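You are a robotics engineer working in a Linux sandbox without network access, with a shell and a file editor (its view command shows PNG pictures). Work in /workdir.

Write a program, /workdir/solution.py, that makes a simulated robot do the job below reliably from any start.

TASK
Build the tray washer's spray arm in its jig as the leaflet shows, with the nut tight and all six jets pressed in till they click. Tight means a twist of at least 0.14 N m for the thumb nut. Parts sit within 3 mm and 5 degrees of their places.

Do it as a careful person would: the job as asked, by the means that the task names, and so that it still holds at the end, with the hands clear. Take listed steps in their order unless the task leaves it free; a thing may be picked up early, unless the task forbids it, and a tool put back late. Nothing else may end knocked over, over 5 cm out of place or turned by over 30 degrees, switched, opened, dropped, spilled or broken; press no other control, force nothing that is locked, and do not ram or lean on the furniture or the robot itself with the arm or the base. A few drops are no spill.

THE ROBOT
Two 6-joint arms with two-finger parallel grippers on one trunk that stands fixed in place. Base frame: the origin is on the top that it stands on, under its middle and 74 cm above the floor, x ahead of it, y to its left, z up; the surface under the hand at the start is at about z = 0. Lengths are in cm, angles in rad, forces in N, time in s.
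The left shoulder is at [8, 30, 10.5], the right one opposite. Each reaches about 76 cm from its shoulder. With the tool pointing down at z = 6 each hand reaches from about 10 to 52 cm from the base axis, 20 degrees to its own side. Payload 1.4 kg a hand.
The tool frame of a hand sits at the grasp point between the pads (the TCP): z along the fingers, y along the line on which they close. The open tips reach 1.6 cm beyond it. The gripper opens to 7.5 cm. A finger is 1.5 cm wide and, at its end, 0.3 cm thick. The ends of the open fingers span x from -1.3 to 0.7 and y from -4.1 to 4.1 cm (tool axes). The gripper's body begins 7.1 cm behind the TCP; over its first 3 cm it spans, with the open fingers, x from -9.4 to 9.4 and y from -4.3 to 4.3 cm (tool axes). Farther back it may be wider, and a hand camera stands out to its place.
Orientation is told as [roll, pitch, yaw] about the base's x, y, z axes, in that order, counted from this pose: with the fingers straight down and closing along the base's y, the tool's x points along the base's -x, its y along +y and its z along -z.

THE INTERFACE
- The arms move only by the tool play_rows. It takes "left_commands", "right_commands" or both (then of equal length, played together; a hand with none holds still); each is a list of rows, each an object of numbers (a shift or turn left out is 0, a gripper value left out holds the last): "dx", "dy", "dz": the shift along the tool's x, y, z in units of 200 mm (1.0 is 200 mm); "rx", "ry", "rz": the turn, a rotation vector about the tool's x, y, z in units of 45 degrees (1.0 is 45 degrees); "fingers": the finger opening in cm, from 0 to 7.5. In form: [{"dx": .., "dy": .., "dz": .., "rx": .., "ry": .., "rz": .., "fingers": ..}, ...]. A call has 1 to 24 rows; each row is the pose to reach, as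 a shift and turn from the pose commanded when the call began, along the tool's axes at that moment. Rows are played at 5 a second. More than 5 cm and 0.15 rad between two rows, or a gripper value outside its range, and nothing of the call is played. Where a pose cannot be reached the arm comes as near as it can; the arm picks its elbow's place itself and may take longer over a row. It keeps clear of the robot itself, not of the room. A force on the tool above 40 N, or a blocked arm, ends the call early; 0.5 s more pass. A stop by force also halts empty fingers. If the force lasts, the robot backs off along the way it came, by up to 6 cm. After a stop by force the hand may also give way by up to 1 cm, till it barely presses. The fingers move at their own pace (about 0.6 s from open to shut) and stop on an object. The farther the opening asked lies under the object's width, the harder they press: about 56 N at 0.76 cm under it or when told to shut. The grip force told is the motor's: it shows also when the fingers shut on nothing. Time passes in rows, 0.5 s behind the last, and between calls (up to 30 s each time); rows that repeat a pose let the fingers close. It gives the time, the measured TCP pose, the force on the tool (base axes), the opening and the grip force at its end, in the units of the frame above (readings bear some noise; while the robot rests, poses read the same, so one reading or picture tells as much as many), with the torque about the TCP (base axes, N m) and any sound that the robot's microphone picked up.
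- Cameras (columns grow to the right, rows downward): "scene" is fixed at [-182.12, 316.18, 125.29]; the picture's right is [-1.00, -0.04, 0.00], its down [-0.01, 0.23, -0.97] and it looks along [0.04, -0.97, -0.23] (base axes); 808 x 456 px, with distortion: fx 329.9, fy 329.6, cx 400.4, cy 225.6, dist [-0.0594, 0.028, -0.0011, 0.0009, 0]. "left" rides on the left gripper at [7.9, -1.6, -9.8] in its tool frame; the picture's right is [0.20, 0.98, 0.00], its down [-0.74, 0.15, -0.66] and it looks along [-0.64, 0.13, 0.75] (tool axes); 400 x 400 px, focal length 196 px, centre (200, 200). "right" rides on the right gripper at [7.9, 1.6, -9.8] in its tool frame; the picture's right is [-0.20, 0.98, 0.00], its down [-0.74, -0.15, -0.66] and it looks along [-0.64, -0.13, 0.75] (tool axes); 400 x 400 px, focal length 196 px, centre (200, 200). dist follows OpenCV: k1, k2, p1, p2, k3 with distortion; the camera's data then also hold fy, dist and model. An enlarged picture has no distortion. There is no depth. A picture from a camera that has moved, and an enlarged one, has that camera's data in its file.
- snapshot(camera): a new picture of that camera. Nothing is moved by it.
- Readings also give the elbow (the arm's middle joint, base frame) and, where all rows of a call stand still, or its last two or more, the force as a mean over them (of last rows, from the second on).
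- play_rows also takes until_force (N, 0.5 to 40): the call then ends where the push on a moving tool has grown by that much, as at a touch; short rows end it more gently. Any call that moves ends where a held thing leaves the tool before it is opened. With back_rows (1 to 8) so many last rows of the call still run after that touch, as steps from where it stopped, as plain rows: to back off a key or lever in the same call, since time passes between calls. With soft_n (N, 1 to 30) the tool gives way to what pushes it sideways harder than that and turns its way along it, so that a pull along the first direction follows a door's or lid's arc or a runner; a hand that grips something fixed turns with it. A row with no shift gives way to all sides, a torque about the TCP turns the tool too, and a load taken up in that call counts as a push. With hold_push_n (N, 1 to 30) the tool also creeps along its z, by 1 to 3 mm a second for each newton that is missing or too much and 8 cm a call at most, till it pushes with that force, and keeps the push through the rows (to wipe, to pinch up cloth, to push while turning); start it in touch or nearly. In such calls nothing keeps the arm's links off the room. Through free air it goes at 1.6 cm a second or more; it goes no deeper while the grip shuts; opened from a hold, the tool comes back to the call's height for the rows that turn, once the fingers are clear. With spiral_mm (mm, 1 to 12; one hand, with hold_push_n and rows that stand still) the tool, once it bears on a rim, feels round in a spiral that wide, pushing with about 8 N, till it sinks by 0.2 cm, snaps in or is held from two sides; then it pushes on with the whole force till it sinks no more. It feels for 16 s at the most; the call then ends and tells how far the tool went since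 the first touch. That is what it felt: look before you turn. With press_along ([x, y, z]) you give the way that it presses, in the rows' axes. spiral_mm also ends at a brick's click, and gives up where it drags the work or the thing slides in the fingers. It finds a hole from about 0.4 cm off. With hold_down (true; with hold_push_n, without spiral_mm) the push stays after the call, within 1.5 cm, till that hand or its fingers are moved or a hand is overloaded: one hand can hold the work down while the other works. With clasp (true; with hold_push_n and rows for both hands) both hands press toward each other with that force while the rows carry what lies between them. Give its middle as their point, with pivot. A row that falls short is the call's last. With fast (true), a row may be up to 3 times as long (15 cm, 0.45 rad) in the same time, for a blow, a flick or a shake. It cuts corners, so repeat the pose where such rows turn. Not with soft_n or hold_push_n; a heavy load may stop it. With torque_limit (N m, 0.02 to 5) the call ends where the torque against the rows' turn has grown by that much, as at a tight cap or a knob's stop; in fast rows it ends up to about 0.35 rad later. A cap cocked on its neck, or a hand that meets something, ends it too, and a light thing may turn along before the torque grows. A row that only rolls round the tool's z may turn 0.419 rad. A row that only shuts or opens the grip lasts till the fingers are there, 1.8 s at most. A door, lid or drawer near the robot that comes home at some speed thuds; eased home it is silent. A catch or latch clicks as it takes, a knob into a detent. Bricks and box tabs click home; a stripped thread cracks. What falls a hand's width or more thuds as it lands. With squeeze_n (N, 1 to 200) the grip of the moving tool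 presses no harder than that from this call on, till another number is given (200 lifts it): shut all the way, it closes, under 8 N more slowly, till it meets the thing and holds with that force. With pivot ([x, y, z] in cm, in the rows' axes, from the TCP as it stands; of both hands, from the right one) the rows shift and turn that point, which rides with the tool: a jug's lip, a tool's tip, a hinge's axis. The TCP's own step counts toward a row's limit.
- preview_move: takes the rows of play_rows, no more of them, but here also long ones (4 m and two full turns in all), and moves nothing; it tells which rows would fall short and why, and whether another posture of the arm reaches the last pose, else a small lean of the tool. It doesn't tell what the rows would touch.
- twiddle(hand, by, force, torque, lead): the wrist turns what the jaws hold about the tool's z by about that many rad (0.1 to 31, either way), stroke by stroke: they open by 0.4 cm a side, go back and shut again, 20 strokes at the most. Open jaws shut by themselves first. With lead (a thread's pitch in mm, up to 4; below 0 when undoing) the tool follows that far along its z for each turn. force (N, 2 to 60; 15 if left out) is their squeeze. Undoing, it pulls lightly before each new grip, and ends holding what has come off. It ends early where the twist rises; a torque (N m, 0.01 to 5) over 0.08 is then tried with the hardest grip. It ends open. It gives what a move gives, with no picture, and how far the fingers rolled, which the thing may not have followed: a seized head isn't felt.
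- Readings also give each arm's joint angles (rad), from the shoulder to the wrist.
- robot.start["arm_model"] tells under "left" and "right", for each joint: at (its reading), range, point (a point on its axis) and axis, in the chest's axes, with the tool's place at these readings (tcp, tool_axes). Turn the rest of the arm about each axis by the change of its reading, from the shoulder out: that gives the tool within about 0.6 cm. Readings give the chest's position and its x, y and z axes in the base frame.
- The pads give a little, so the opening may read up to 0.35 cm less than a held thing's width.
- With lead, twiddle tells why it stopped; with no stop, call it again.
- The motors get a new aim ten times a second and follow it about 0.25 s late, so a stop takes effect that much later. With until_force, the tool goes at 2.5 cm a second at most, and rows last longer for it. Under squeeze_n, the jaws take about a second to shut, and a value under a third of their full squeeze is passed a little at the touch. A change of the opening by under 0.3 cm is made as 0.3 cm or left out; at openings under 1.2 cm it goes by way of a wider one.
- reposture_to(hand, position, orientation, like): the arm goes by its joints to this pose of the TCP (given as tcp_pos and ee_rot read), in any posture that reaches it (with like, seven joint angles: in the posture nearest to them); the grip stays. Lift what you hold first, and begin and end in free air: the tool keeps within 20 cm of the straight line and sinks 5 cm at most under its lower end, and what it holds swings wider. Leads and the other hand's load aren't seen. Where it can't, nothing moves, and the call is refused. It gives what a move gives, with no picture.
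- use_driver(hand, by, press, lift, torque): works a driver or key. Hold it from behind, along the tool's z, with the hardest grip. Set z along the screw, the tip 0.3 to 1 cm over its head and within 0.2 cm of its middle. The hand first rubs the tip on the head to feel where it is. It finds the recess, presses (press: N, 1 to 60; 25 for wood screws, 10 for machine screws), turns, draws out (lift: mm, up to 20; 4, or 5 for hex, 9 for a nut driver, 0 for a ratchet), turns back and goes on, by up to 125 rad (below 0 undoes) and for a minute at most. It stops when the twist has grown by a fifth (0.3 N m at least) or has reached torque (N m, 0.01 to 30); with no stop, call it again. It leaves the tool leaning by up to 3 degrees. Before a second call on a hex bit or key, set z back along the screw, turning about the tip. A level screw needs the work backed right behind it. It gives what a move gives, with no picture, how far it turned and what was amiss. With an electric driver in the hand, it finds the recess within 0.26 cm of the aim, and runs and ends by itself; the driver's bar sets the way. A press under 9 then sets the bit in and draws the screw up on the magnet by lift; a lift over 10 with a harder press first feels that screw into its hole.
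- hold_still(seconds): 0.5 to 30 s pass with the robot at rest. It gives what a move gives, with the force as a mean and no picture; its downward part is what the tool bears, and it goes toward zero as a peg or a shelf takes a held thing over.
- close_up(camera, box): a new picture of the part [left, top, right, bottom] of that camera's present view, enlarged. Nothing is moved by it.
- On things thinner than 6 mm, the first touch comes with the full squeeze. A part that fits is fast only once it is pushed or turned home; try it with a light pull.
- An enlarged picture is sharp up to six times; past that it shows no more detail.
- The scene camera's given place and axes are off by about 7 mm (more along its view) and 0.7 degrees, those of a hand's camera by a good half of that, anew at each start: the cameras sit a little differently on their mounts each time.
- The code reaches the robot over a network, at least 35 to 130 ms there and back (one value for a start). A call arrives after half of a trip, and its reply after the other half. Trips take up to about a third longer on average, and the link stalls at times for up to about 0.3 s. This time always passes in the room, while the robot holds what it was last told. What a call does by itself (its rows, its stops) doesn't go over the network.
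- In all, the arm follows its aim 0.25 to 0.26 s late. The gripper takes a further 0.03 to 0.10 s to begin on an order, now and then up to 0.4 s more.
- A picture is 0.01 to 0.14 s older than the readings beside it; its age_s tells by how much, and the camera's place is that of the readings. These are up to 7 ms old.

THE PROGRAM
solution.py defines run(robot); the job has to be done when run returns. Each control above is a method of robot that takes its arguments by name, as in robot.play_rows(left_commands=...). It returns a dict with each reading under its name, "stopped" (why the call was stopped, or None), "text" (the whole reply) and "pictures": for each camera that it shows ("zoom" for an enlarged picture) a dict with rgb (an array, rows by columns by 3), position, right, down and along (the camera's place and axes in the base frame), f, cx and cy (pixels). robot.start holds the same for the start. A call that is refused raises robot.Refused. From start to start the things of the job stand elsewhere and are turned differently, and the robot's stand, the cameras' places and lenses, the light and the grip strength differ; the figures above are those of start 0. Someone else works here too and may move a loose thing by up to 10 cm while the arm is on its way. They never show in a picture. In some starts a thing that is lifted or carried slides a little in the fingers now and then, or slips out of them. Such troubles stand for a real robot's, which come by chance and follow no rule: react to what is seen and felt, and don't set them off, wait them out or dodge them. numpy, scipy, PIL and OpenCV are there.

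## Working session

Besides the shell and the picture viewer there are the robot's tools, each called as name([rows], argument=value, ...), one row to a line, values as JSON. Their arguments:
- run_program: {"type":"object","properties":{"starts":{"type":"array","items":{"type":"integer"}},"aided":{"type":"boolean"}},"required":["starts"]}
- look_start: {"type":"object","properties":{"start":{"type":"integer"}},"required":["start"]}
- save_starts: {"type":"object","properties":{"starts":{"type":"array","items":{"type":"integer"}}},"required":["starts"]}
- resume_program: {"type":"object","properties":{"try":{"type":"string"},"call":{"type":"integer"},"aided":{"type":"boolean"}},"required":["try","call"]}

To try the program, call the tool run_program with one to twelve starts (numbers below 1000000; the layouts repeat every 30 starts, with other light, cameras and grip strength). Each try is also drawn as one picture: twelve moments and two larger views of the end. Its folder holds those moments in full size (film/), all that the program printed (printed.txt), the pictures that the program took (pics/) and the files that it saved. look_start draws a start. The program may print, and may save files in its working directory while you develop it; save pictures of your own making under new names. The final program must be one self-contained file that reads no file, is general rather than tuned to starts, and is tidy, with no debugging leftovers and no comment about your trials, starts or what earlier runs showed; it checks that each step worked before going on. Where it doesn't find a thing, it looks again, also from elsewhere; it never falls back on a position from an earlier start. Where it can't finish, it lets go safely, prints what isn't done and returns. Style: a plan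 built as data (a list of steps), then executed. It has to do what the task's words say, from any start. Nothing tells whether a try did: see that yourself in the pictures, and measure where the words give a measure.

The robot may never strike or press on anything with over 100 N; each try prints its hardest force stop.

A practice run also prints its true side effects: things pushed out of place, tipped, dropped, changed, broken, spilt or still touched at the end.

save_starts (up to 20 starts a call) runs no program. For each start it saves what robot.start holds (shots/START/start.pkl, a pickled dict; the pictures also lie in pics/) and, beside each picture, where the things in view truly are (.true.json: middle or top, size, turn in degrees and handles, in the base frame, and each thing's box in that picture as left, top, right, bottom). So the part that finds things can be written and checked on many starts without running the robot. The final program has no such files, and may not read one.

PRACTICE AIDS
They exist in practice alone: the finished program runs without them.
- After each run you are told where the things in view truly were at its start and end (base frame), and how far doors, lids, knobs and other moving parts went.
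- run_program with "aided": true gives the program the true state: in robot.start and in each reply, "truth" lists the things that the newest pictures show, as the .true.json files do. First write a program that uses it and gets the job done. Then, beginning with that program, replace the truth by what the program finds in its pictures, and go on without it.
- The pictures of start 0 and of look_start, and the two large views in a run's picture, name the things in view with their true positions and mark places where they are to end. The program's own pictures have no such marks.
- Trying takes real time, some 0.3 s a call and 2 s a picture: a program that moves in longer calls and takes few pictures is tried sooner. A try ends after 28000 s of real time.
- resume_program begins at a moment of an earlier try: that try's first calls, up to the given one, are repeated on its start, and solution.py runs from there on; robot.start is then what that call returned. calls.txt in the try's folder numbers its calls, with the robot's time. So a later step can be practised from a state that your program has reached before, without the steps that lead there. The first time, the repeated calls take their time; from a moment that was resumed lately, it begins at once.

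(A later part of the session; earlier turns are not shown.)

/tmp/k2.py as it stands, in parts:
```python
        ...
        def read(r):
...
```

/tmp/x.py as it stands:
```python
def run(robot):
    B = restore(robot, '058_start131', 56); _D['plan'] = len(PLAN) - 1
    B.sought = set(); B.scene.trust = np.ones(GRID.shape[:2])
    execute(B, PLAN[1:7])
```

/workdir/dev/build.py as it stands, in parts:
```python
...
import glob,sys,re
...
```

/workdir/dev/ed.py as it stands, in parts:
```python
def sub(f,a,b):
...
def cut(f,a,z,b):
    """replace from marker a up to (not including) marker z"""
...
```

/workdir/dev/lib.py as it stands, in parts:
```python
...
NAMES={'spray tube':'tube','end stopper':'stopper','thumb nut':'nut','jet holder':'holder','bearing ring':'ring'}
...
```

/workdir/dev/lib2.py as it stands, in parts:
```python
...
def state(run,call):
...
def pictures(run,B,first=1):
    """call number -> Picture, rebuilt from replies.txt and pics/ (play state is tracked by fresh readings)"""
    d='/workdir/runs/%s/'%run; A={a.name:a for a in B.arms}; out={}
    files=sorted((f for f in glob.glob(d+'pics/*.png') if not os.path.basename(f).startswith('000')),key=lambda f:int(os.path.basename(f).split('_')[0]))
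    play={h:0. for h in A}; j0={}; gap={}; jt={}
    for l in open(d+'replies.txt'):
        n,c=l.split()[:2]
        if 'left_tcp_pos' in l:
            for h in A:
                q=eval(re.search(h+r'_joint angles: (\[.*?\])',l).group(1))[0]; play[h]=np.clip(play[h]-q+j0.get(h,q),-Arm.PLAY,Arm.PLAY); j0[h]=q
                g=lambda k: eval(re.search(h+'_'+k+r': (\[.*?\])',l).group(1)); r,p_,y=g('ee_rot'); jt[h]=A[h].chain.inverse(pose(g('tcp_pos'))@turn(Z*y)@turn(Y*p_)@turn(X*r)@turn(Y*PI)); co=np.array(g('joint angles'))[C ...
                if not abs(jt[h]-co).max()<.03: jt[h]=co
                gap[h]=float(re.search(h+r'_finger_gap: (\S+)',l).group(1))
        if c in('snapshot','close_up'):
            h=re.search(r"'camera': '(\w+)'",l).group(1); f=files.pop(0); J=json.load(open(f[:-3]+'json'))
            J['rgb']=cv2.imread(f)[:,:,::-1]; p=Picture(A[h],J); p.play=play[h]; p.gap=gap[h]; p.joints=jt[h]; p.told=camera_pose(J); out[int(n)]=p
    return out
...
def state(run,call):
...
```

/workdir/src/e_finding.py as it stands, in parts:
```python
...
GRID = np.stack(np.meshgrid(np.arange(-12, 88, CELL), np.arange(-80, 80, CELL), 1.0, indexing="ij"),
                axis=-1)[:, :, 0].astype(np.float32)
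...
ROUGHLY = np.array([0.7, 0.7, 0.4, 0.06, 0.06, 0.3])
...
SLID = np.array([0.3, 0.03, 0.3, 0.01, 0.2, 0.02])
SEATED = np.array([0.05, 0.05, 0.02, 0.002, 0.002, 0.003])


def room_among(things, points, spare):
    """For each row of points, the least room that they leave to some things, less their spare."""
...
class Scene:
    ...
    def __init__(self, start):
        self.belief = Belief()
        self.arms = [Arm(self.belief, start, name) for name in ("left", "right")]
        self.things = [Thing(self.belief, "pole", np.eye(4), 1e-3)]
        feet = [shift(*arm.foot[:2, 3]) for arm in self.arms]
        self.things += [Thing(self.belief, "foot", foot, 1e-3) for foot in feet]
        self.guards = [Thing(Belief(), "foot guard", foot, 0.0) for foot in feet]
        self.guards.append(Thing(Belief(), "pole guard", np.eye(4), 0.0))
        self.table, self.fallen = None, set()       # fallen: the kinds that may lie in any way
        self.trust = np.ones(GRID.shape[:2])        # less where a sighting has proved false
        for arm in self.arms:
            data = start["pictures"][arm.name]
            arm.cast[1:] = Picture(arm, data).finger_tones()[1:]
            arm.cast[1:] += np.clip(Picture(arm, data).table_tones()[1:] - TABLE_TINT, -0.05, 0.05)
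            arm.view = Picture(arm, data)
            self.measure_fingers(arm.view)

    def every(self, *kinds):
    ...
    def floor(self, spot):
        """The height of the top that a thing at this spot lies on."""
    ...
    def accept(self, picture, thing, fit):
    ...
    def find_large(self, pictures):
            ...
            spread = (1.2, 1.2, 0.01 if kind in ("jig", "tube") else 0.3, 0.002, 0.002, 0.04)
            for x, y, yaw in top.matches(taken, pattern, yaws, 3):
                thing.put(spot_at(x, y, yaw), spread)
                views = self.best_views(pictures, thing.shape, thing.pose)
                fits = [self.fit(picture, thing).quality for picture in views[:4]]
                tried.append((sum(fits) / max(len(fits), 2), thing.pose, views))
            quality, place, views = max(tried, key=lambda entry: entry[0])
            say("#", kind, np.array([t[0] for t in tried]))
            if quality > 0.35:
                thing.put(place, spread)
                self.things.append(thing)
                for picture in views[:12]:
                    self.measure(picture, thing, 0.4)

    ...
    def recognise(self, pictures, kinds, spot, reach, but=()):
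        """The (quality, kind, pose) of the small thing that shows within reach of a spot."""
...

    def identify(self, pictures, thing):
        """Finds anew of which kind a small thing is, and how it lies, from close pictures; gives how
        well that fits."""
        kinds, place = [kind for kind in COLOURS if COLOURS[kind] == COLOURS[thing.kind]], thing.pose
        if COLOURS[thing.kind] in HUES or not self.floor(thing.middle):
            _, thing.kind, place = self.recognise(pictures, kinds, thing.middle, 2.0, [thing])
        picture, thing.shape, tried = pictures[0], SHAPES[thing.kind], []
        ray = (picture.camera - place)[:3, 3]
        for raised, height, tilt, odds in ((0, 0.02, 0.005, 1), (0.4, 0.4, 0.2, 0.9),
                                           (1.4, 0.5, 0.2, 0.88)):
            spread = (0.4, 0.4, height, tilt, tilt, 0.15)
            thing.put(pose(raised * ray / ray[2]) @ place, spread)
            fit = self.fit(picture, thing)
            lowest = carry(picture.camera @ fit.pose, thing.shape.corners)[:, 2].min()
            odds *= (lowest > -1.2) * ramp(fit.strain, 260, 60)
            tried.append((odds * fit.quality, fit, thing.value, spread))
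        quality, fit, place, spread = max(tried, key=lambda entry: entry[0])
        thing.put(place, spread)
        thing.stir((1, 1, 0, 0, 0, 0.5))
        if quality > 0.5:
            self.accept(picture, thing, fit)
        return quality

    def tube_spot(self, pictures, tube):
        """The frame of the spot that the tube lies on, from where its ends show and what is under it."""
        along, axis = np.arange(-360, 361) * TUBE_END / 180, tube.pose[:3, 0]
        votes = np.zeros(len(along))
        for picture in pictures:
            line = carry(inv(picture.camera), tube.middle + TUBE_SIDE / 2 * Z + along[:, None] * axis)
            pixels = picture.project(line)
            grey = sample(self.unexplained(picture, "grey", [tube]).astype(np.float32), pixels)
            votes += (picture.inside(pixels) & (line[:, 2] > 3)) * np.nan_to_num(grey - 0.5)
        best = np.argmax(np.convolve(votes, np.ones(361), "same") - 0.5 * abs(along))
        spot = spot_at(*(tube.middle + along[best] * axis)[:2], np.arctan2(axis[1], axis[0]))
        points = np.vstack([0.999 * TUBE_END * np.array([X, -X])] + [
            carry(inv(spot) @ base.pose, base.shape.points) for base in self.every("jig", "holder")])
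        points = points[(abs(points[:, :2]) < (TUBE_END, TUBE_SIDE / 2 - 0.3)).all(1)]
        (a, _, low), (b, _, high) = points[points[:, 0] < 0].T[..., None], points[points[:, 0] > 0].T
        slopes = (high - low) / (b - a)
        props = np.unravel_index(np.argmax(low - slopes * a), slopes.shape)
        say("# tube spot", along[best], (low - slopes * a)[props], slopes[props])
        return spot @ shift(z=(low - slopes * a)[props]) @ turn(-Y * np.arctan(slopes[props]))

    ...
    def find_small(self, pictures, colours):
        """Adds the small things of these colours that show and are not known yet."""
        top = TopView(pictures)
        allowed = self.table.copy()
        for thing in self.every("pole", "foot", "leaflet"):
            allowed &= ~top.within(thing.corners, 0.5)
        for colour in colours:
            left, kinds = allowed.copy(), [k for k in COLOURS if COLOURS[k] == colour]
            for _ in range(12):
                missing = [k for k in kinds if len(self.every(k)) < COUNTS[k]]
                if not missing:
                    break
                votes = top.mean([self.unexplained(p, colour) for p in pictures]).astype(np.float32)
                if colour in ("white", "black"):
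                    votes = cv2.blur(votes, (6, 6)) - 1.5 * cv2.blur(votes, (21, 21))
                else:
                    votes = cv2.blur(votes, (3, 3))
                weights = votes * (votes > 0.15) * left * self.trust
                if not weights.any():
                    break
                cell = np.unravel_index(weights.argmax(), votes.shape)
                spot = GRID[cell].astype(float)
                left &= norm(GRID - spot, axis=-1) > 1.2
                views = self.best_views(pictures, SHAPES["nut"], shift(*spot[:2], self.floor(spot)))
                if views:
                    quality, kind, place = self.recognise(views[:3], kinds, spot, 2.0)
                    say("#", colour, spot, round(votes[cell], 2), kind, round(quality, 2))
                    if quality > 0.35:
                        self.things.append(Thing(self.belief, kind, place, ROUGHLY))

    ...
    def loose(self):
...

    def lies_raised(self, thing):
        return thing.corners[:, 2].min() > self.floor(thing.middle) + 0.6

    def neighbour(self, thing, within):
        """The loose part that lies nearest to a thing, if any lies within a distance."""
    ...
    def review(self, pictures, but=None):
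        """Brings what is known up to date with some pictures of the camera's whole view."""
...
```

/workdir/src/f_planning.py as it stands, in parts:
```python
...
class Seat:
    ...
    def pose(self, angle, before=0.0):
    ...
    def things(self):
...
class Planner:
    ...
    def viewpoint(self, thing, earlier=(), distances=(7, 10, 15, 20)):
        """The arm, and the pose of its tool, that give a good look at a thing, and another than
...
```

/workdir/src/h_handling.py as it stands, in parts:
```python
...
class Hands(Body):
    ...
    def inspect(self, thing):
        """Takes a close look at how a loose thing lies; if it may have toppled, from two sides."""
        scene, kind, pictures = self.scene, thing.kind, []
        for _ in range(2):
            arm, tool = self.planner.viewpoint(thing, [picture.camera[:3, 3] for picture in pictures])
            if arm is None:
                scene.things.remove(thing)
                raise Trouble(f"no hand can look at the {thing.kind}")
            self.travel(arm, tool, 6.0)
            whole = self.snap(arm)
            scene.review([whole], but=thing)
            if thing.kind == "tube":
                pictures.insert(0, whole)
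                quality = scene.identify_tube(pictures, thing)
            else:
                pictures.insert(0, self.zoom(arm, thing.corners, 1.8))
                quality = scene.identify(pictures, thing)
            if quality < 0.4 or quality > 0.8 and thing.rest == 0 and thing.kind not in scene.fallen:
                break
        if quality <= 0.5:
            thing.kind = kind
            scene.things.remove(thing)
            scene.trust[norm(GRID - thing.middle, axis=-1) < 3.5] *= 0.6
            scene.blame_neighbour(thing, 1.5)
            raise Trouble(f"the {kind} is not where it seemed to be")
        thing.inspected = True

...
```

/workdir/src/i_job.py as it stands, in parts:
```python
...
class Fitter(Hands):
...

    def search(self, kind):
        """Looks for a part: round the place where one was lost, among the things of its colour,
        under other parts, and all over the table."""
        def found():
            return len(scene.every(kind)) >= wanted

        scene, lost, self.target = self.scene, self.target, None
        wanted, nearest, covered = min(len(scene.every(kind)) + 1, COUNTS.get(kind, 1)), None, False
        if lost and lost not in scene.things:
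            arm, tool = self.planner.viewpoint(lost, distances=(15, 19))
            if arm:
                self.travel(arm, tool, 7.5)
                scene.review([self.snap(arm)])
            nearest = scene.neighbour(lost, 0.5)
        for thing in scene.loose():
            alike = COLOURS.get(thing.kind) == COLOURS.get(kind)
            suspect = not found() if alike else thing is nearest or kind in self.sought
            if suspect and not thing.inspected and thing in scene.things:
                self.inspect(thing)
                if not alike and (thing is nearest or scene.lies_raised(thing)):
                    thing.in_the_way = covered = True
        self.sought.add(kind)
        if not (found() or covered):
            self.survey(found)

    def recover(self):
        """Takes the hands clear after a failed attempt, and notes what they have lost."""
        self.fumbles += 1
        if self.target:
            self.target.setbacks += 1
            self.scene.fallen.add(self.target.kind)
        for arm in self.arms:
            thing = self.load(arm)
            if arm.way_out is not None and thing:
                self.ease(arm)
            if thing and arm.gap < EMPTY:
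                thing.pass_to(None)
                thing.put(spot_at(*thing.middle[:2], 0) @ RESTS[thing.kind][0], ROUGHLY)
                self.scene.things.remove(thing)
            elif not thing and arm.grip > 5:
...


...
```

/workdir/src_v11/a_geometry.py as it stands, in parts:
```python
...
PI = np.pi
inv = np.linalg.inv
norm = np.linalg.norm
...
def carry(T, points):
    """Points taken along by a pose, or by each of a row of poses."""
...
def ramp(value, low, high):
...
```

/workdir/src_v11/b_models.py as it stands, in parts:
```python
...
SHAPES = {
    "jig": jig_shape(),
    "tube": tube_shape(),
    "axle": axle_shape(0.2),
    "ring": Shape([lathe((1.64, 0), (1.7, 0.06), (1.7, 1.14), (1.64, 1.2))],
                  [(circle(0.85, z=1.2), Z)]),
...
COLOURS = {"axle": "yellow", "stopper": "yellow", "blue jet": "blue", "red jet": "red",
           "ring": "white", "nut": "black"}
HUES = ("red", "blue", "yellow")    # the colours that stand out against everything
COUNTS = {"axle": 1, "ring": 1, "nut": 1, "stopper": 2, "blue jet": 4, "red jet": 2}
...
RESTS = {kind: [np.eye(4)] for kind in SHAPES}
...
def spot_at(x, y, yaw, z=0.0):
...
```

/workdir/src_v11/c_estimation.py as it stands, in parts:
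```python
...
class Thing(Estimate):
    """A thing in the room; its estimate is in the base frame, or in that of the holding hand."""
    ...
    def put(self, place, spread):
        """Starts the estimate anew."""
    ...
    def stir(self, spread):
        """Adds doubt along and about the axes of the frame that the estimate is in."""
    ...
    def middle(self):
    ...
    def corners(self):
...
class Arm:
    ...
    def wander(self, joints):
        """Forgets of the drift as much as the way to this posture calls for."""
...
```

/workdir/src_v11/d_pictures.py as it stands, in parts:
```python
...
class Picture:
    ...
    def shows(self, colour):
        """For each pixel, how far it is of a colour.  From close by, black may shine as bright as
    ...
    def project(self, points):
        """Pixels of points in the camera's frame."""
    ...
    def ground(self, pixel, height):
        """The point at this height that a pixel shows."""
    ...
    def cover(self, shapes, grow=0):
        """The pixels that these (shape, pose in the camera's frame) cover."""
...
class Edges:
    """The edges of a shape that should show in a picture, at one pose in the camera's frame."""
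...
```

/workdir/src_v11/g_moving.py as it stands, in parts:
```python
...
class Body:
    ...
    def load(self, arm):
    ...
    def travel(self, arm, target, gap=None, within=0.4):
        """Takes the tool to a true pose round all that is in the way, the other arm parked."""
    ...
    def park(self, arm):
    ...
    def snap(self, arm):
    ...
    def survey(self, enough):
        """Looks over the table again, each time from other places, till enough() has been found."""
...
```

```bash
cd /workdir && python - <<'EOF'
exec(open('dev/ed.py').read())
E='e_finding.py'
cut(E,'''    def identify(self, pictures, thing):''','''    def tube_spot(''','''    def identify(self, pictures, thing):
        """Finds anew of which kind a small thing is, and how it lies, from close pictures; gives how
        well that fits."""
        picture, colour, tried = pictures[0], COLOURS[thing.kind], []
        guesses = [(0.8, thing.kind, thing.pose)]
        if colour in HUES or not self.floor(thing.middle):
            kinds = [kind for kind in COLOURS if COLOURS[kind] == colour]
            guesses.append((1.0, *self.recognise(pictures, kinds, thing.middle, 2.0, [thing])[1:]))
        foreign = sum(picture.shows(other) for other in HUES if other != colour)
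        for (trust, kind, place), (raised, height, tilt, odds) in itertools.product(guesses, HEIGHTS):
            ray, spread = (picture.camera - place)[:3, 3], (0.4, 0.4, height, tilt, tilt, 0.15)
            thing.kind, thing.shape = kind, SHAPES[kind]
            thing.put(pose(raised * ray / ray[2]) @ place, spread)
            fit = self.fit(picture, thing)
            lowest = carry(picture.camera @ fit.pose, thing.shape.corners)[:, 2].min()
            outline = picture.cover([(thing.shape, fit.pose)])
            odds *= (lowest > -1.2) * ramp(fit.strain, 260, 60)
            odds *= foreign[outline].sum() < 0.5 * outline.sum()
            tried.append((trust * odds * fit.quality, odds * fit.quality, kind, fit, thing.value, spread))
        _, quality, thing.kind, fit, place, spread = max(tried, key=lambda entry: entry[0])
        thing.shape = SHAPES[thing.kind]
        thing.put(place, spread)
        thing.stir((1, 1, 0, 0, 0, 0.5))
        if quality > 0.5:
            self.accept(picture, thing, fit)
        return quality

''')
sub(E,'''SEATED = np.array([0.05, 0.05, 0.02, 0.002, 0.002, 0.003])
''','''SEATED = np.array([0.05, 0.05, 0.02, 0.002, 0.002, 0.003])
# How high a loose part may lie above the top under it, the spreads of its height and tilt, the odds.
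HEIGHTS = ((0, 0.02, 0.005, 1), (0.4, 0.4, 0.2, 0.9), (1.4, 0.5, 0.2, 0.88))
''')
EOF
cat > dev/idtest.py <<'EOF'
# replays single close looks (identify) offline; prints quality, kind, rest, height against the truth
exec(open('/workdir/dev/lib2.py').read())
import ast,copy
say=lambda *a:0
NM={'brass axle':'axle',**NAMES}
out=[]
for d in sorted(sum((glob.glob('/workdir/runs/%s*'%a) for a in sys.argv[2:]),[])):
    run=os.path.basename(d)
    if not os.path.exists(d+'/truth.txt'): continue
    R={int(l.split()[0]):l.split()[1] for l in open(d+'/replies.txt')}
    calls={}
    for l in open(d+'/log.txt'):
        m=re.match(r"(\d+) #    \['([a-z ]+)\d ",l)
        if m and R.get(int(m.group(1)))=='close_up': calls[int(m.group(1))]=m.group(2)
    T={}
    for l in open(d+'/truth.txt'):
        n,r=l.split(' ',1)
        if int(n) in calls: T[int(n)]=ast.literal_eval(r)
    states=[int(os.path.basename(f)[:-4]) for f in glob.glob(d+'/state/*.pkl')]
    P=None
    for c,kind in calls.items():
        if os.environ.get('K') and kind not in os.environ['K'].split(','): continue
        s=[n for n in states if 56<=n<=c]
        if not s: continue
        try: B=state(run,max(s))
        except Exception as e: print('skip',run,e); break
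        sc=B.scene
        if sc.table is None: continue
        if P is None: P=pictures(run,B)
        p=P[c]; p.arm=next(a for a in B.arms if a.name==p.arm.name); p.levels={}
        p.arm.wander(p.joints)
        spot=p.ground(np.array([200.,200.]),SHAPES[kind].half.min())
        cand=[(norm(p.project(carry(inv(p.camera),np.array(t[1])))-200),t) for t in T.get(c,[]) if COLOURS.get(NM.get(t[0],t[0]))==COLOURS[kind]]
        t=min(cand,key=lambda e:e[0])[1] if cand and min(e[0] for e in cand)<170 else None
        sc.things=[x for x in sc.things if x.kind not in COUNTS or x.seat]
        spot=p.ground(np.array([200.,200.]),sc.floor(spot)+carry(RESTS[kind][0],SHAPES[kind].middle)[2])
        yaw=np.radians(t[2])+(PI if kind=='stopper' else 0) if t else 0.
        place=spot_at(*spot[:2],yaw,sc.floor(spot))@RESTS[kind][0]
        th=Thing(sc.belief,kind,place,ROUGHLY); sc.things.append(th)
        q=sc.identify([p],th); p.levels={}
        out.append((run,c,kind,t and (t[0],t[1][2],t[3]),round(float(q),2),th.kind,th.rest,round(float(th.middle[2]),1),np.round(th.middle[:2],1).tolist()))
pickle.dump(out,open(sys.argv[1],'wb')); print(len(out))
EOF
(SRC=src_v11 K=nut,ring timeout 550 python dev/idtest.py /tmp/id_old.pkl 041 047 053 058 > /tmp/o1.txt 2>&1 &) ; K=nut,ring timeout 550 python dev/idtest.py /tmp/id_new.pkl 041 047 053 058 2>&1 | tail -5; sleep 5; tail -3 /tmp/o1.txt
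```

```text
189
```

```bash
cd /workdir && sleep 20; cat /tmp/o1.txt | tail -3; cat > dev/idcmp.py <<'EOF'
import pickle,sys,numpy as np
A,B=(pickle.load(open(f,'rb')) for f in sys.argv[1:3]); print(len(A),len(B))
for name,L in (('old',A),('new',B)):
    real=[o for o in L if o[3]]; print(name,'real',len(real),'fail',sum(o[4]<=.5 for o in real),'height off',sum(o[4]>.5 and abs(o[7]-o[3][1])>.5 for o in real),'ghost pass',sum(o[4]>.5 for o in L if not o[3]))
for a,b in zip(A,B):
    if (a[4]>.5)!=(b[4]>.5) or (b[4]>.5 and (a[5:7]!=b[5:7] or abs(a[7]-b[7])>.3 or np.hypot(*np.subtract(a[8],b[8]))>.3)) or (b[3] and (b[4]<=.5 or abs(b[7]-b[3][1])>.5)): print(*a[:4],'|',*a[4:],'|',*b[4:])
EOF
python dev/idcmp.py /tmp/id_old.pkl /tmp/id_new.pkl
```

```text
189Traceback (most recent call last):
  File "/workdir/dev/idcmp.py", line 2, in <module>
    A,B=(pickle.load(open(f,'rb')) for f in sys.argv[1:3]); print(len(A),len(B))
    ^^^
  File "/workdir/dev/idcmp.py", line 2, in <genexpr>
    A,B=(pickle.load(open(f,'rb')) for f in sys.argv[1:3]); print(len(A),len(B))
                     ~~~~^^^^^^^^
FileNotFoundError: [Errno 2] No such file or directory: '/tmp/id_new.pkl'
```

```bash
cd /workdir && export OMP_NUM_THREADS=1 OPENBLAS_NUM_THREADS=1; (K=nut,ring python dev/idtest.py /tmp/id_new.pkl 041 047 053 058 > /tmp/o2.txt 2>&1 &); time (while [ ! -f /tmp/id_new.pkl ] && pgrep -f idtest >/dev/null; do sleep 5; done); cat /tmp/o2.txt | tail; python dev/idcmp.py /tmp/id_old.pkl /tmp/id_new.pkl
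```

```text
189
189 189
old real 169 fail 4 height off 0 ghost pass 2
new real 169 fail 3 height off 0 ghost pass 2
041_start55 317 nut ('thumb nut', 0.8, 0) | 0.39 nut 1 1.5 [13.7, -11.1] | 0.61 nut 0 0.8 [13.8, -10.9]
047_start101 59 nut ('thumb nut', 0.8, 0) | 0.41 nut 1 2.9 [32.0, 1.3] | 0.32 nut 1 1.5 [32.4, 1.9]
058_start131 61 nut ('thumb nut', 0.8, 0) | 0.35 nut 1 4.1 [31.6, 2.1] | 0.35 nut 1 4.1 [31.6, 2.1]
058_start131 67 nut ('thumb nut', 0.8, 0) | 0.31 nut 1 1.5 [33.0, 2.2] | 0.31 nut 1 1.5 [33.0, 2.2]
real	6m15.865s
user	0m0.332s
sys	0m0.347s
```

```bash
cd /workdir && export OMP_NUM_THREADS=1 OPENBLAS_NUM_THREADS=1; python - <<'EOF'
import pickle
for o in pickle.load(open('/tmp/id_new.pkl','rb')):
    if not o[3] and o[4]>.5: print(o)
EOF
rm -f /tmp/id2_*.pkl; (SRC=src_v11 K="axle,stopper,blue jet,red jet" python dev/idtest.py /tmp/id2_old.pkl 058 > /tmp/o1.txt 2>&1 &);  (K="axle,stopper,blue jet,red jet" python dev/idtest.py /tmp/id2_new.pkl 058 > /tmp/o2.txt 2>&1 &); for i in $(seq 110); do pgrep -f idtest >/dev/null || break; sleep 5; done; cat /tmp/o1.txt /tmp/o2.txt;  python dev/idcmp.py /tmp/id2_old.pkl /tmp/id2_new.pkl
```

```text
('041_start51', 248, 'nut', None, 0.64, 'nut', 1, 2.3, [22.1, -67.8])
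('047_start101', 109, 'nut', None, 0.74, 'nut', 1, 2.0, [36.8, 33.6])
129
129
129 129
old real 129 fail 0 height off 0 ghost pass 0
new real 129 fail 0 height off 0 ghost pass 0
058_start273 568 stopper ('end stopper', 1.0, 0) | 0.56 stopper 0 0.9 [5.4, 2.5] | 0.8 stopper 0 0.9 [5.1, 2.3]
```

```bash
cd /workdir && export OMP_NUM_THREADS=1 OPENBLAS_NUM_THREADS=1; python - <<'EOF'
exec(open('dev/ed.py').read())
H='h_handling.py'
sub(H,'''        scene, kind, pictures = self.scene, thing.kind, []
''','''        scene, kind, sighted, pictures = self.scene, thing.kind, thing.pose, []
''')
sub(H,'''            thing.kind = kind
            scene.things.remove(thing)
''','''            thing.kind = kind
            thing.put(sighted, ROUGHLY)
            scene.things.remove(thing)
''')
EOF
sed -n 150,196p src/c_estimation.py; K=nut python dev/idtest.py /tmp/id3.pkl 060; python -c "
import pickle
for o in pickle.load(open('/tmp/id3.pkl','rb')): print(*o)"
```

```text
        self.covariance = (P + P.T) / 2


class Thing(Estimate):
    """A thing in the room; its estimate is in the base frame, or in that of the holding hand."""

    def __init__(self, belief, kind, place, spread):
        super().__init__(belief, place, np.zeros(6))
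        self.kind, self.shape = kind, SHAPES[kind]
        self.hand, self.grasp, self.seat, self.angle = None, None, None, 0.0
        self.inspected, self.in_the_way, self.setbacks, self.tried = False, False, 0, []
        self.put(place, spread)

    def put(self, place, spread):
        """Starts the estimate anew."""
        self.value = place
        self.fade(np.zeros(6))
        self.stir(spread)

    def stir(self, spread):
        """Adds doubt along and about the axes of the frame that the estimate is in."""
        self.loosen(spread, self.value[:3, :3].T)

    def pass_to(self, hand):
        """Takes the estimate into the frame of a hand, or with None back to the base frame."""
        self.belief.recast(self, lambda: inv(hand.pose) @ self.pose if hand else self.pose,
                           (hand or self.hand).estimates + [self])
        self.hand = hand

    @property
    def pose(self):
        return self.hand.pose @ self.value if self.hand else self.value

    @property
    def middle(self):
        return carry(self.pose, self.shape.middle)

    @property
    def rest(self):
        """The number of the way in which it lies."""
        return int(np.argmax([rest[2, :3] @ self.pose[2, :3] for rest in RESTS[self.kind]]))

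    @property
    def corners(self):
        return carry(self.pose, self.shape.corners)


14
060_start131 61 nut ('thumb nut', 0.8, 0) 0.27 nut 1 2.7 [35.1, 5.5]
060_start131 68 nut ('thumb nut', 0.8, 0) 0.0 nut 0 0.8 [30.2, -12.0]
060_start131 282 nut None 0.52 nut 1 1.5 [43.2, -50.4]
060_start131 354 nut ('thumb nut', 0.8, 0) 0.14 nut 1 1.9 [32.9, -19.7]
060_start131 358 nut None 0.06 nut 1 2.9 [37.1, -27.5]
060_start131 364 nut None 0.2 nut 1 2.9 [38.5, -26.5]
060_start131 368 nut None 0.22 nut 0 0.8 [30.6, -20.9]
060_start131 409 nut None 0.0 nut 0 0.8 [42.7, -22.9]
060_start131 439 nut ('thumb nut', 0.8, 0) 0.38 nut 1 1.9 [41.9, -6.5]
060_start131 443 nut ('thumb nut', 0.8, 0) 0.0 nut 0 0.8 [30.4, 12.0]
060_start131 450 nut ('thumb nut', 0.8, 0) 0.37 nut 1 2.9 [42.7, -1.9]
060_start131 453 nut ('thumb nut', 0.8, 0) 0.0 nut 0 2.0 [31.2, 9.8]
060_start131 463 nut ('thumb nut', 0.8, 0) 0.51 nut 1 1.5 [44.8, 8.0]
060_start131 468 nut ('thumb nut', 0.8, 0) 0.0 nut 0 0.8 [26.8, 9.8]
```

```bash
cd /workdir && export OMP_NUM_THREADS=1 OPENBLAS_NUM_THREADS=1; ls runs/060_start131/pics | head -6; python - <<'EOF'
s=open('dev/lib2.py').read()
s=s.replace("    play={h:0. for h in A};","    files=files[len(files)-sum(l.split()[1] in('snapshot','close_up') for l in open(d+'replies.txt')):]\n    play={h:0. for h in A};")
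open('dev/lib2.py','w').write(s)
EOF
K=nut python dev/idtest.py /tmp/id3.pkl 060; python -c "
import pickle
for o in pickle.load(open('/tmp/id3.pkl','rb')): print(*o)"
```

```text
067_right.json
067_right.png
072_right.json
072_right.png
073_zoom.json
073_zoom.png
14
060_start131 61 nut ('thumb nut', 0.8, 0) 0.41 nut 1 3.1 [32.0, 2.4]
060_start131 68 nut ('thumb nut', 0.8, 0) 0.51 nut 0 0.8 [33.8, 0.6]
060_start131 282 nut None 0.06 nut 0 2.2 [35.5, -54.4]
060_start131 354 nut None 0.0 nut 0 0.8 [34.1, -25.3]
060_start131 358 nut None 0.0 nut 0 0.8 [35.1, -23.9]
060_start131 364 nut None 0.0 nut 0 0.8 [34.5, -23.1]
060_start131 368 nut None 0.1 nut 0 0.8 [36.3, -26.3]
060_start131 409 nut None 0.0 nut 0 0.8 [34.0, -25.7]
060_start131 439 nut ('thumb nut', 0.8, 0) 0.77 nut 0 0.8 [33.5, 1.0]
060_start131 443 nut ('thumb nut', 0.8, 0) 0.68 nut 0 0.8 [33.7, 1.0]
060_start131 450 nut ('thumb nut', 0.8, 0) 0.74 nut 0 0.8 [33.4, 0.9]
060_start131 453 nut ('thumb nut', 0.8, 0) 0.69 nut 0 0.8 [33.7, 0.9]
060_start131 463 nut ('thumb nut', 0.8, 0) 0.72 nut 0 0.8 [33.5, 0.8]
060_start131 468 nut ('thumb nut', 0.8, 0) 0.68 nut 0 0.8 [33.7, 1.0]
```

```bash
cd /workdir && python dev/build.py final && python dev/lint.py; cp -r src src_v12; python dev/build.py /tmp/x.py
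```

```text
2557 lines
[]
2658 lines
```

resume_program(try="058_start131", call=56, aided=true)

```text
start 131: the program ran to its end; ended at 584 s after 373 calls; force stops 0; side effects: none; picture: runs/061_start131/film.png
truly, at the start (base frame, cm): spray tube middle [22.4, 26.0, 1.3], turned 31.0 degrees; end stopper middle [33.4, -24.2, 1.0], turned 27.0 degrees; blue jet middle [68.1, 28.0, 1.0], turned 27.0 degrees; blue jet middle [48.0, 46.3, 1.0], turned -30.0 degrees; red jet middle [45.8, 9.0, 1.1], turned 117.0 degrees; red jet middle [65.4, 35.4, 1.1], turned 176.0 degrees; jet holder middle [54.8, 37.1, 1.2], turned -135.0 degrees; leaflet middle [63.9, 0.1, 13.3], turned -141.0 degrees
truly, at the end (base frame, cm): spray tube middle [36.4, 11.7, 5.1], turned -135.0 degrees; end stopper middle [65.0, 49.4, 1.0], turned 93.0 degrees; blue jet middle [68.1, 28.0, 1.0], turned 27.0 degrees; jet holder middle [54.8, 37.1, 1.2], turned -135.0 degrees
Stopped, as the nut is not where it seemed to be. Not done: put the thumb nut on; tighten the thumb nut
```

```bash
cd /workdir && grep -v " fit " runs/061_start131/log.txt | grep -E "black|TROUBLE|STEP|tops|gone|plan|grip|blue" | cut -c1-130 | sed -n 1,90p
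```

```text
56 MARK STEP 1 clear the jig clock 0 real 1 cpu 0
60 # gone blue jet [35.06 -0.43  0.95]
60 #    ['blue jet0 0.51 165', 'blue jet0 0.41 300', 'blue jet2 0.34 150', 'blue jet2 0.32 75']
60 # blue [34.   0.8  1. ] 1.0 blue jet 0.51
61 # TROUBLE clear the jig Trouble('the nut is not where it seemed to be')
63 # black [16.4 17.6  1. ] 0.17 nut 0.41
66 #    ['blue jet0 0.93 165', 'blue jet2 0.33 150', 'blue jet0 0.31 210', 'blue jet0 0.31 315']
66 # plan blue jet 0 [33.55  0.65  2.51] home 0.08 direct inf
79 # grip blue jet 1.77 1.91 [-0.06  0.03 -0.07  0.   -0.    0.  ]
114 #    ['blue jet0 0.95 195', 'blue jet2 0.42 180', 'blue jet0 0.29 344', 'blue jet2 0.21 45']
114 # plan blue jet 0 [51.59 21.07  0.96] home 0.08 direct inf
127 # grip blue jet 1.77 1.91 [-0.    0.04  0.01  0.   -0.    0.  ]
147 MARK STEP 2 set the axle into the jig's pocket clock 179 real 119 cpu 17
153 # plan axle 0 [13.62 -2.65  3.4 ] home 0.00 direct 0.00
169 # grip axle 1.53 1.60 [-0.04 -0.03  0.07 -0.    0.    0.  ]
197 MARK STEP 3 put the bearing ring over the axle clock 252 real 192 cpu 31
200 # plan ring 0 [20.11  9.99  0.6 ] home 0.10 direct 0.10
210 # grip ring 3.27 3.40 [-0.01  0.06  0.07  0.01 -0.   -0.01]
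255 MARK STEP 4 lay the spray tube over the axle clock 320 real 270 cpu 43
255 # plan tube 0 [22.33 25.76  1.3 ] home 0.08 direct 0.08
264 # grip tube 2.55 2.60 [ 0.06 -0.06 -0.01 -0.   -0.    0.01]
301 MARK STEP 5 put the thumb nut on clock 372 real 330 cpu 45
301 # plan nut 1 [14.87 20.67  1.51] home 0.16 direct inf
304 # TROUBLE put the thumb nut on Trouble('the nut does not lie as expected')
307 # TROUBLE put the thumb nut on Trouble('the nut is not where it seemed to be')
313 # black [ 26.4 -58.8   1. ] 0.43 nut 0.28
313 # black [ 21.6 -61.6   1. ] 0.35 nut 0.00
313 # black [ 59.6 -22.    1. ] 0.28 nut 0.27
313 # black [ 26.8 -57.6   1. ] 0.25 nut 0.28
313 # black [ 58.4 -22.4   1. ] 0.18 nut 0.00
313 # black [ 21.2 -60.4   1. ] 0.17 nut 0.00
318 # black [62.4 36.4  1. ] 0.24 nut 0.00
318 # black [61.2 35.6  1. ] 0.2 nut 0.00
323 #    ['blue jet0 0.93 330', 'blue jet0 0.44 150', 'blue jet2 0.28 315', 'blue jet2 0.23 165']
327 # black [61.6 36.   1. ] 0.34 nut 0.42
328 #    ['blue jet0 0.93 29', 'blue jet0 0.78 210', 'blue jet2 0.44 210', 'blue jet2 0.31 315']
342 # TROUBLE put the thumb nut on Trouble('the nut is not where it seemed to be')
345 # black [56.  29.6  1. ] 0.23 nut 0.54
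349 # TROUBLE put the thumb nut on Trouble('the nut is not where it seemed to be')
352 # black [61.2 35.2  1. ] 0.27 nut 0.93
360 # plan nut 1 [62.7  37.44  1.51] home 0.18 direct inf
360 # TROUBLE put the thumb nut on Trouble('no hand can take the nut')
360 # plan red jet 0 [65.2  35.41  1.1 ] home 0.08 direct inf
376 # grip red jet 2.07 2.20 [-0.06  0.02 -0.1   0.    0.    0.  ]
398 # plan nut 1 [62.73 37.45  1.51] home 0.16 direct inf
398 # TROUBLE put the thumb nut on Trouble('no hand can take the nut')
398 # plan nut 1 [62.73 37.45  1.51] home 0.16 direct inf
401 # TROUBLE put the thumb nut on Trouble('the nut does not lie as expected')
410 # TROUBLE put the thumb nut on Trouble('the nut is not where it seemed to be')
414 # black [58.4 32.   1. ] 0.17 nut 0.57
418 # TROUBLE put the thumb nut on Trouble('the nut is not where it seemed to be')
420 # black [60.4 34.8  1. ] 0.18 nut 0.63
428 # TROUBLE put the thumb nut on Trouble('the nut is not where it seemed to be')
```

```bash
cd /workdir && grep -E " fit nut|\['nut" runs/061_start131/log.txt | awk '$1>=100' | awk '{k=$1; if($3=="nut"){ if(!(k in q) || $5>q[k]){q[k]=$5; l[k]=$0}} } END{for(k in l) print l[k]}' | sort -n | cut -c1-110 > /tmp/l.txt; cat /tmp/l.txt; python dev/mont.py 5 260 $(awk '{printf "runs/061_start131/fits/%04d.jpg ", $1}' /tmp/l.txt)
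```

```text
106    fit nut q 0.68 ev 273/788 strain 27.2 [-0.51  1.   -0.01  2.35  1.47  0.53]
109    fit nut q 0.59 ev 101/392 strain 1.4 [-0.71 -0.33  0.01 -0.2  -0.12  0.63]
304    fit nut q 0.00 ev 0/1154 strain 0.0 [0. 0. 0. 0. 0. 0.]
307    fit nut q 0.00 ev 0/1198 strain 0.0 [ 0.  0.  0. -0. -0. -0.]
339    fit nut q 0.57 ev 250/536 strain 17.4 [-0.04  1.42 -0.03  1.36  1.26 -0.05]
342    fit nut q 0.42 ev 138/310 strain 15.1 [ 1.67  0.46  0.04 -0.26 -0.33 30.99]
349    fit nut q 0.35 ev 299/882 strain 12.4 [-1.84  0.14  1.39 -6.53  1.02 -0.14]
356    fit nut q 0.80 ev 291/528 strain 10.7 [-0.71  0.96 -0.02  1.1   1.03 -0.05]
360    fit nut q 0.51 ev 156/286 strain 20.4 [  2.27   0.59  -0.01   0.17   0.17 -31.77]
401    fit nut q 0.43 ev 160/436 strain 56.2 [ -0.94   2.09   0.42   3.72   0.45 -50.12]
406    fit nut q 0.59 ev 303/627 strain 3.8 [-0.65 -0.67 -0.7   1.19  4.04  0.38]
410    fit nut q 0.57 ev 353/980 strain 9.6 [-0.55 -0.1  -2.06 -3.76 11.15  1.26]
418    fit nut q 0.32 ev 178/647 strain 8.7 [-1.13  0.53  0.06 -0.82 -0.79  0.34]
424    fit nut q 0.74 ev 314/509 strain 11.8 [-0.35  1.19 -0.01  1.09  1.01  0.1 ]
428    fit nut q 0.43 ev 98/583 strain 2.3 [ 0.12  0.43 -0.12 18.   10.18 -4.56]
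```

View /tmp/m.png

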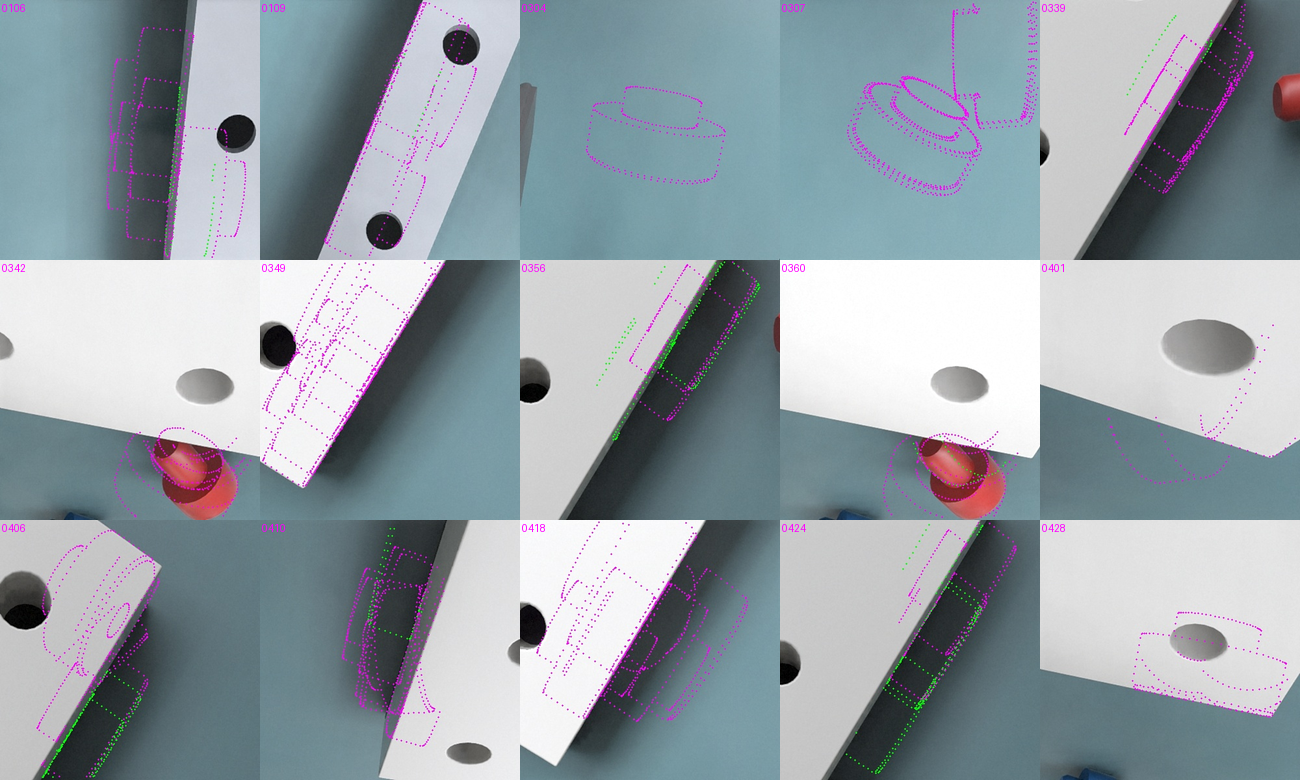

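```bash
cd /workdir && export OMP_NUM_THREADS=1 OPENBLAS_NUM_THREADS=1; python - <<'EOF'
exec(open('dev/ed.py').read())
E,H,I,G='e_finding.py','h_handling.py','i_job.py','g_moving.py'
sub(E,'''            odds *= (lowest > -1.2) * ramp(fit.strain, 260, 60)
            odds *= foreign[outline].sum() < 0.5 * outline.sum()
''','''            all_edges = Edges(picture, thing.shape, None, fit.pose, []).lengths.sum()
            say("#  shown", kind, fit.quality, fit.evidence / max(all_edges, 1))
            odds *= (lowest > -1.2) * (foreign[outline].sum() < 0.5 * outline.sum())
            odds *= ramp(fit.strain, 260, 60) * ramp(fit.evidence / max(all_edges, 1), 0.2, 0.42)
''')
cut(I,'''    def search(self, kind):''','''    def recover(self):''','''    def search(self, kind):
        """Looks for a part: round the place where one was lost, among the things of its colour,
        all over the table and, if it has been sought before, under the other parts."""
        def found():
            return len(scene.every(kind)) >= wanted

        def uninspected():
            return (thing for thing in scene.loose() if thing in scene.things and not thing.inspected)

        scene, lost, self.target = self.scene, self.target, None
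        wanted, again = min(len(scene.every(kind)) + 1, COUNTS.get(kind, 1)), kind in self.sought
        self.sought.add(kind)
        if lost and lost not in scene.things and (lost.tried or not again):
            arm, tool = self.planner.viewpoint(lost, distances=(15, 19))
            if arm:
                self.travel(arm, tool, 7.5)
                scene.review([self.snap(arm)])
            cover = scene.neighbour(lost, 0.3)
            if cover and cover.kind != kind:
                cover.in_the_way = True
                return
        for thing in uninspected():
            if not found() and COLOURS.get(thing.kind) == COLOURS.get(kind):
                self.inspect(thing)
        if not found():
            self.survey(found)
        for thing in uninspected():
            if again and thing.kind != kind:
                self.inspect(thing)
                thing.in_the_way |= bool(thing.corners[:, 2].min() > scene.floor(thing.middle) + 0.6)

''')
sub(E,'''    def lies_raised(self, thing):
        return thing.corners[:, 2].min() > self.floor(thing.middle) + 0.6

''','')
EOF
grep -n "self.survey(" src/*.py
```

```text
src/i_job.py:21:            self.survey(known)
src/i_job.py:138:            self.survey(found)
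```

```bash
cd /workdir && export OMP_NUM_THREADS=1 OPENBLAS_NUM_THREADS=1; python - <<'EOF'
exec(open('dev/ed.py').read())
E,H,I,G='e_finding.py','h_handling.py','i_job.py','g_moving.py'
sub(E,'''        self.trust = np.ones(GRID.shape[:2])        # less where a sighting has proved false
''','''        self.trust = np.ones(GRID.shape[:2])        # less where a shadow may have been taken for a part
''')
sub(E,'''            for _ in range(12):
                missing =''','''            trust = np.where(colour in HUES, 1.0, self.trust)
            for _ in range(12):
                missing =''')
sub(E,"weights = votes * (votes > 0.15) * left * self.trust","weights = votes * (votes > 0.15) * left * trust")
sub(E,"                    if quality > 0.35:\n                        self.things.append(Thing(","                    if quality * trust[cell] > 0.35:\n                        self.things.append(Thing(")
sub(H,"axis=-1) < 3.5] *= 0.6","axis=-1) < 3.5] = 0.65")
sub(G,'''        for arm in self.arms:
            self.park(next(other for other in self.arms if other is not arm))
            pictures = []
''','''        for arm in self.arms if self.surveys % 2 else self.arms[::-1]:
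            self.park(next(other for other in self.arms if other is not arm))
            pictures = []
''')
s=open('dev/idtest.py').read()
s=s.replace("say=lambda *a:0","SH=[]\nsay=lambda *a: SH.append(a[2:]) if a[0]=='#  shown' else 0").replace("q=sc.identify([p],th);","SH.clear(); q=sc.identify([p],th);").replace("np.round(th.middle[:2],1).tolist()))","np.round(th.middle[:2],1).tolist(),np.round(max(SH,default=(0,0)),2).tolist()))")
open('dev/idtest.py','w').write(s)
EOF
sed -i 's/^say=_s;/say=_s;/' dev/lib2.py; rm -f /tmp/id4_*.pkl; (python dev/idtest.py /tmp/id4_a.pkl 058 061 > /tmp/o1.txt 2>&1 &);  (python dev/idtest.py /tmp/id4_b.pkl 053 060 > /tmp/o2.txt 2>&1 &); for i in $(seq 114); do pgrep -f idtest >/dev/null || break; sleep 5; done; cat /tmp/o1.txt /tmp/o2.txt
```

```text
205
204
```

```bash
cd /workdir && python - <<'EOF'
import pickle,numpy as np
L=pickle.load(open('/tmp/id4_a.pkl','rb'))+pickle.load(open('/tmp/id4_b.pkl','rb'))
for k in ('axle','ring','nut','stopper','blue jet','red jet'):
    r=sorted(o[9][1] for o in L if o[3] and o[2]==k); print(k,len(r),r[:7])
for o in L:
    if (o[3] and (o[4]<=.55 or abs(o[7]-o[3][1])>.5)) or (not o[3] and o[4]>.2): print(*o)
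EOF
```

```text
axle 50 [0.58, 0.65, 0.65, 0.74, 0.75, 0.75, 0.76]
ring 36 [0.73, 0.77, 0.78, 0.78, 0.78, 0.79, 0.8]
nut 59 [0.27, 0.28, 0.45, 0.47, 0.53, 0.6, 0.62]
stopper 67 [0.58, 0.65, 0.77, 0.79, 0.8, 0.81, 0.81]
blue jet 119 [0.79, 0.86, 0.87, 0.87, 0.88, 0.89, 0.89]
red jet 50 [0.76, 0.9, 0.9, 0.9, 0.91, 0.91, 0.91]
058_start131 61 nut ('thumb nut', 0.8, 0) 0.32 nut 0 2.2 [31.2, 0.3] [0.47, 0.47]
058_start131 67 nut ('thumb nut', 0.8, 0) 0.2 nut 1 2.9 [33.3, 2.6] [0.42, 0.28]
061_start131 61 nut ('thumb nut', 0.8, 0) 0.32 nut 1 2.9 [31.5, 1.4] [0.43, 0.27]
061_start131 66 blue jet ('blue jet', 2.5, 90) 0.92 blue jet 0 1.0 [33.5, 0.8] [0.95, 0.96]
061_start131 106 nut None 0.64 nut 1 1.5 [16.0, 21.0] [0.66, 0.41]
061_start131 339 nut None 0.3 nut 1 1.5 [62.0, 36.2] [0.38, 0.37]
061_start131 349 nut None 0.39 nut 1 2.9 [56.1, 31.1] [0.48, 0.4]
061_start131 356 nut None 0.22 nut 1 2.9 [61.4, 35.7] [0.37, 0.35]
061_start131 406 nut None 0.55 nut 1 1.5 [61.4, 35.8] [0.71, 0.08]
061_start131 424 nut None 0.31 nut 1 1.9 [61.3, 36.2] [0.57, 0.28]
060_start131 61 nut ('thumb nut', 0.8, 0) 0.41 nut 1 3.1 [32.0, 2.4] [0.46, 0.45]
060_start131 68 nut ('thumb nut', 0.8, 0) 0.51 nut 0 0.8 [33.8, 0.6] [0.51, 0.53]
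```

```bash
cd /workdir && grep -E "^66 +fit blue" runs/061_start131/log.txt | cut -c1-120; grep -E "^311 +fit blue" runs/060_start131/log.txt | cut -c1-120;  grep -E "^66 +fit blue" runs/047_start101/log.txt | cut -c1-120; python - <<'EOF'
import glob,re,numpy as np,collections
S=collections.defaultdict(list)
for f in glob.glob('/workdir/runs/05[38]_*/log.txt')+glob.glob('/workdir/runs/04[17]_*/log.txt'):
    L=open(f).read().split('\n')
    for i,l in enumerate(L):
        m=re.match(r"(\d+) #    \['([a-z ]+)\d ",l)
        if m and all(re.match(m.group(1)+r' +fit '+'(axle|ring|nut|stopper|blue|red)',x) for x in L[i+1:i+4]):
            v=[list(map(float,re.search(r'q (\S+) ev \S+ strain (\S+)',x).groups())) for x in L[i+1:i+4]]
            if v[0][0]>.6: S[m.group(2)].append((v[0][1],f.split('/')[3],m.group(1),v))
for k,v in S.items():
    v.sort(); print(k,len(v),np.percentile([x[0] for x in v],[50,90,97]))
    for x in v[-4:]: print('   ',*x[1:])
EOF
```

```text
66    fit blue jet q 0.37 ev 250/562 strain 1.9 [-0.8   0.18  0.05 -0.02 -0.1   5.42]
66    fit blue jet q 0.95 ev 647/578 strain 7.6 [-0.88 -0.25  1.34  9.42 -4.57  4.63]
66    fit blue jet q 0.95 ev 646/653 strain 1.8 [ -0.73   0.17   0.29 -11.15  -0.13   4.12]
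66    fit blue jet q 0.37 ev 249/739 strain 0.4 [ 0.14 -0.17  0.03  0.   -0.07  5.36]
66    fit blue jet q 0.95 ev 646/835 strain 7.0 [  0.03  -0.57   1.27 -18.45   1.4    3.83]
66    fit blue jet q 0.95 ev 650/815 strain 1.3 [ 0.12 -0.15  0.28 14.71 -5.93  4.62]
311    fit blue jet q 0.92 ev 648/622 strain 200.5 [ 0.25  0.61  1.83 -0.68 -2.49  6.1 ]
311    fit blue jet q 0.94 ev 633/828 strain 7.1 [ 0.23  0.48  1.44  1.94 -3.16  6.2 ]
311    fit blue jet q 0.93 ev 644/661 strain 0.8 [ 0.19  0.12  0.43  1.42 -3.06  6.2 ]
66    fit blue jet q 0.94 ev 778/737 strain 390.6 [-0.57 -0.37  1.72 -1.51  1.08  5.37]
66    fit blue jet q 0.94 ev 785/725 strain 7.1 [ -0.45  -0.3    1.37 -11.78   3.58   5.31]
66    fit blue jet q 0.94 ev 782/831 strain 0.5 [-0.1  -0.11  0.36  3.92  0.14  5.17]
blue jet 228 [ 2.   7.1 10.4]
    053_start108 776 [[0.93, 12.3], [0.93, 0.2], [0.93, 2.7]]
    053_start115 649 [[0.96, 15.3], [0.96, 0.3], [0.96, 1.7]]
    041_start55 714 [[0.94, 28.2], [0.96, 0.6], [0.95, 1.1]]
    047_start101 66 [[0.94, 390.6], [0.94, 7.1], [0.94, 0.5]]
red jet 93 [1.    4.5   5.972]
    058_start99 985 [[0.92, 5.9], [0.92, 0.6], [0.92, 4.1]]
    041_start56 858 [[0.91, 6.2], [0.91, 0.5], [0.91, 3.6]]
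    041_start53 874 [[0.95, 6.6], [0.95, 0.1], [0.95, 3.1]]
    053_start113 830 [[0.89, 10.0], [0.92, 0.7], [0.92, 1.6]]
ring 58 [1.75  4.46  5.303]
    058_start134 113 [[0.89, 4.9], [0.89, 0.1], [0.89, 3.0]]
    058_start133 162 [[0.83, 5.1], [0.83, 1.7], [0.84, 3.7]]
    047_start103 147 [[0.87, 5.8], [0.88, 0.1], [0.88, 2.9]]
    058_start98 223 [[0.86, 6.5], [0.86, 0.0], [0.86, 2.4]]
axle 92 [1.   4.99 8.27]
    041_start57 98 [[0.76, 8.0], [0.76, 0.2], [0.76, 2.0]]
    047_start90 63 [[0.8, 9.0], [0.82, 2.5], [0.82, 8.1]]
    053_start108 134 [[0.73, 12.9], [0.73, 0.2], [0.73, 1.8]]
    053_start213 158 [[0.67, 15.0], [0.59, 1.2], [0.58, 0.2]]
nut 95 [1.9   4.3   5.488]
    058_start98 337 [[0.65, 5.2], [0.66, 1.4], [0.64, 3.2]]
    058_start134 233 [[0.79, 6.8], [0.8, 2.0], [0.8, 8.8]]
    041_start57 286 [[0.77, 7.7], [0.79, 2.3], [0.77, 3.1]]
    058_start136 372 [[0.66, 8.7], [0.67, 0.0], [0.67, 2.8]]
stopper 118 [ 3.8   17.02  23.592]
    047_start105 648 [[0.96, 24.0], [0.96, 0.7], [0.96, 4.8]]
    058_start144 367 [[0.92, 26.6], [0.92, 0.7], [0.94, 4.4]]
    041_start54 380 [[0.92, 30.0], [0.91, 0.8], [0.95, 4.4]]
    058_start99 417 [[0.9, 33.6], [0.9, 0.3], [0.9, 3.3]]
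```

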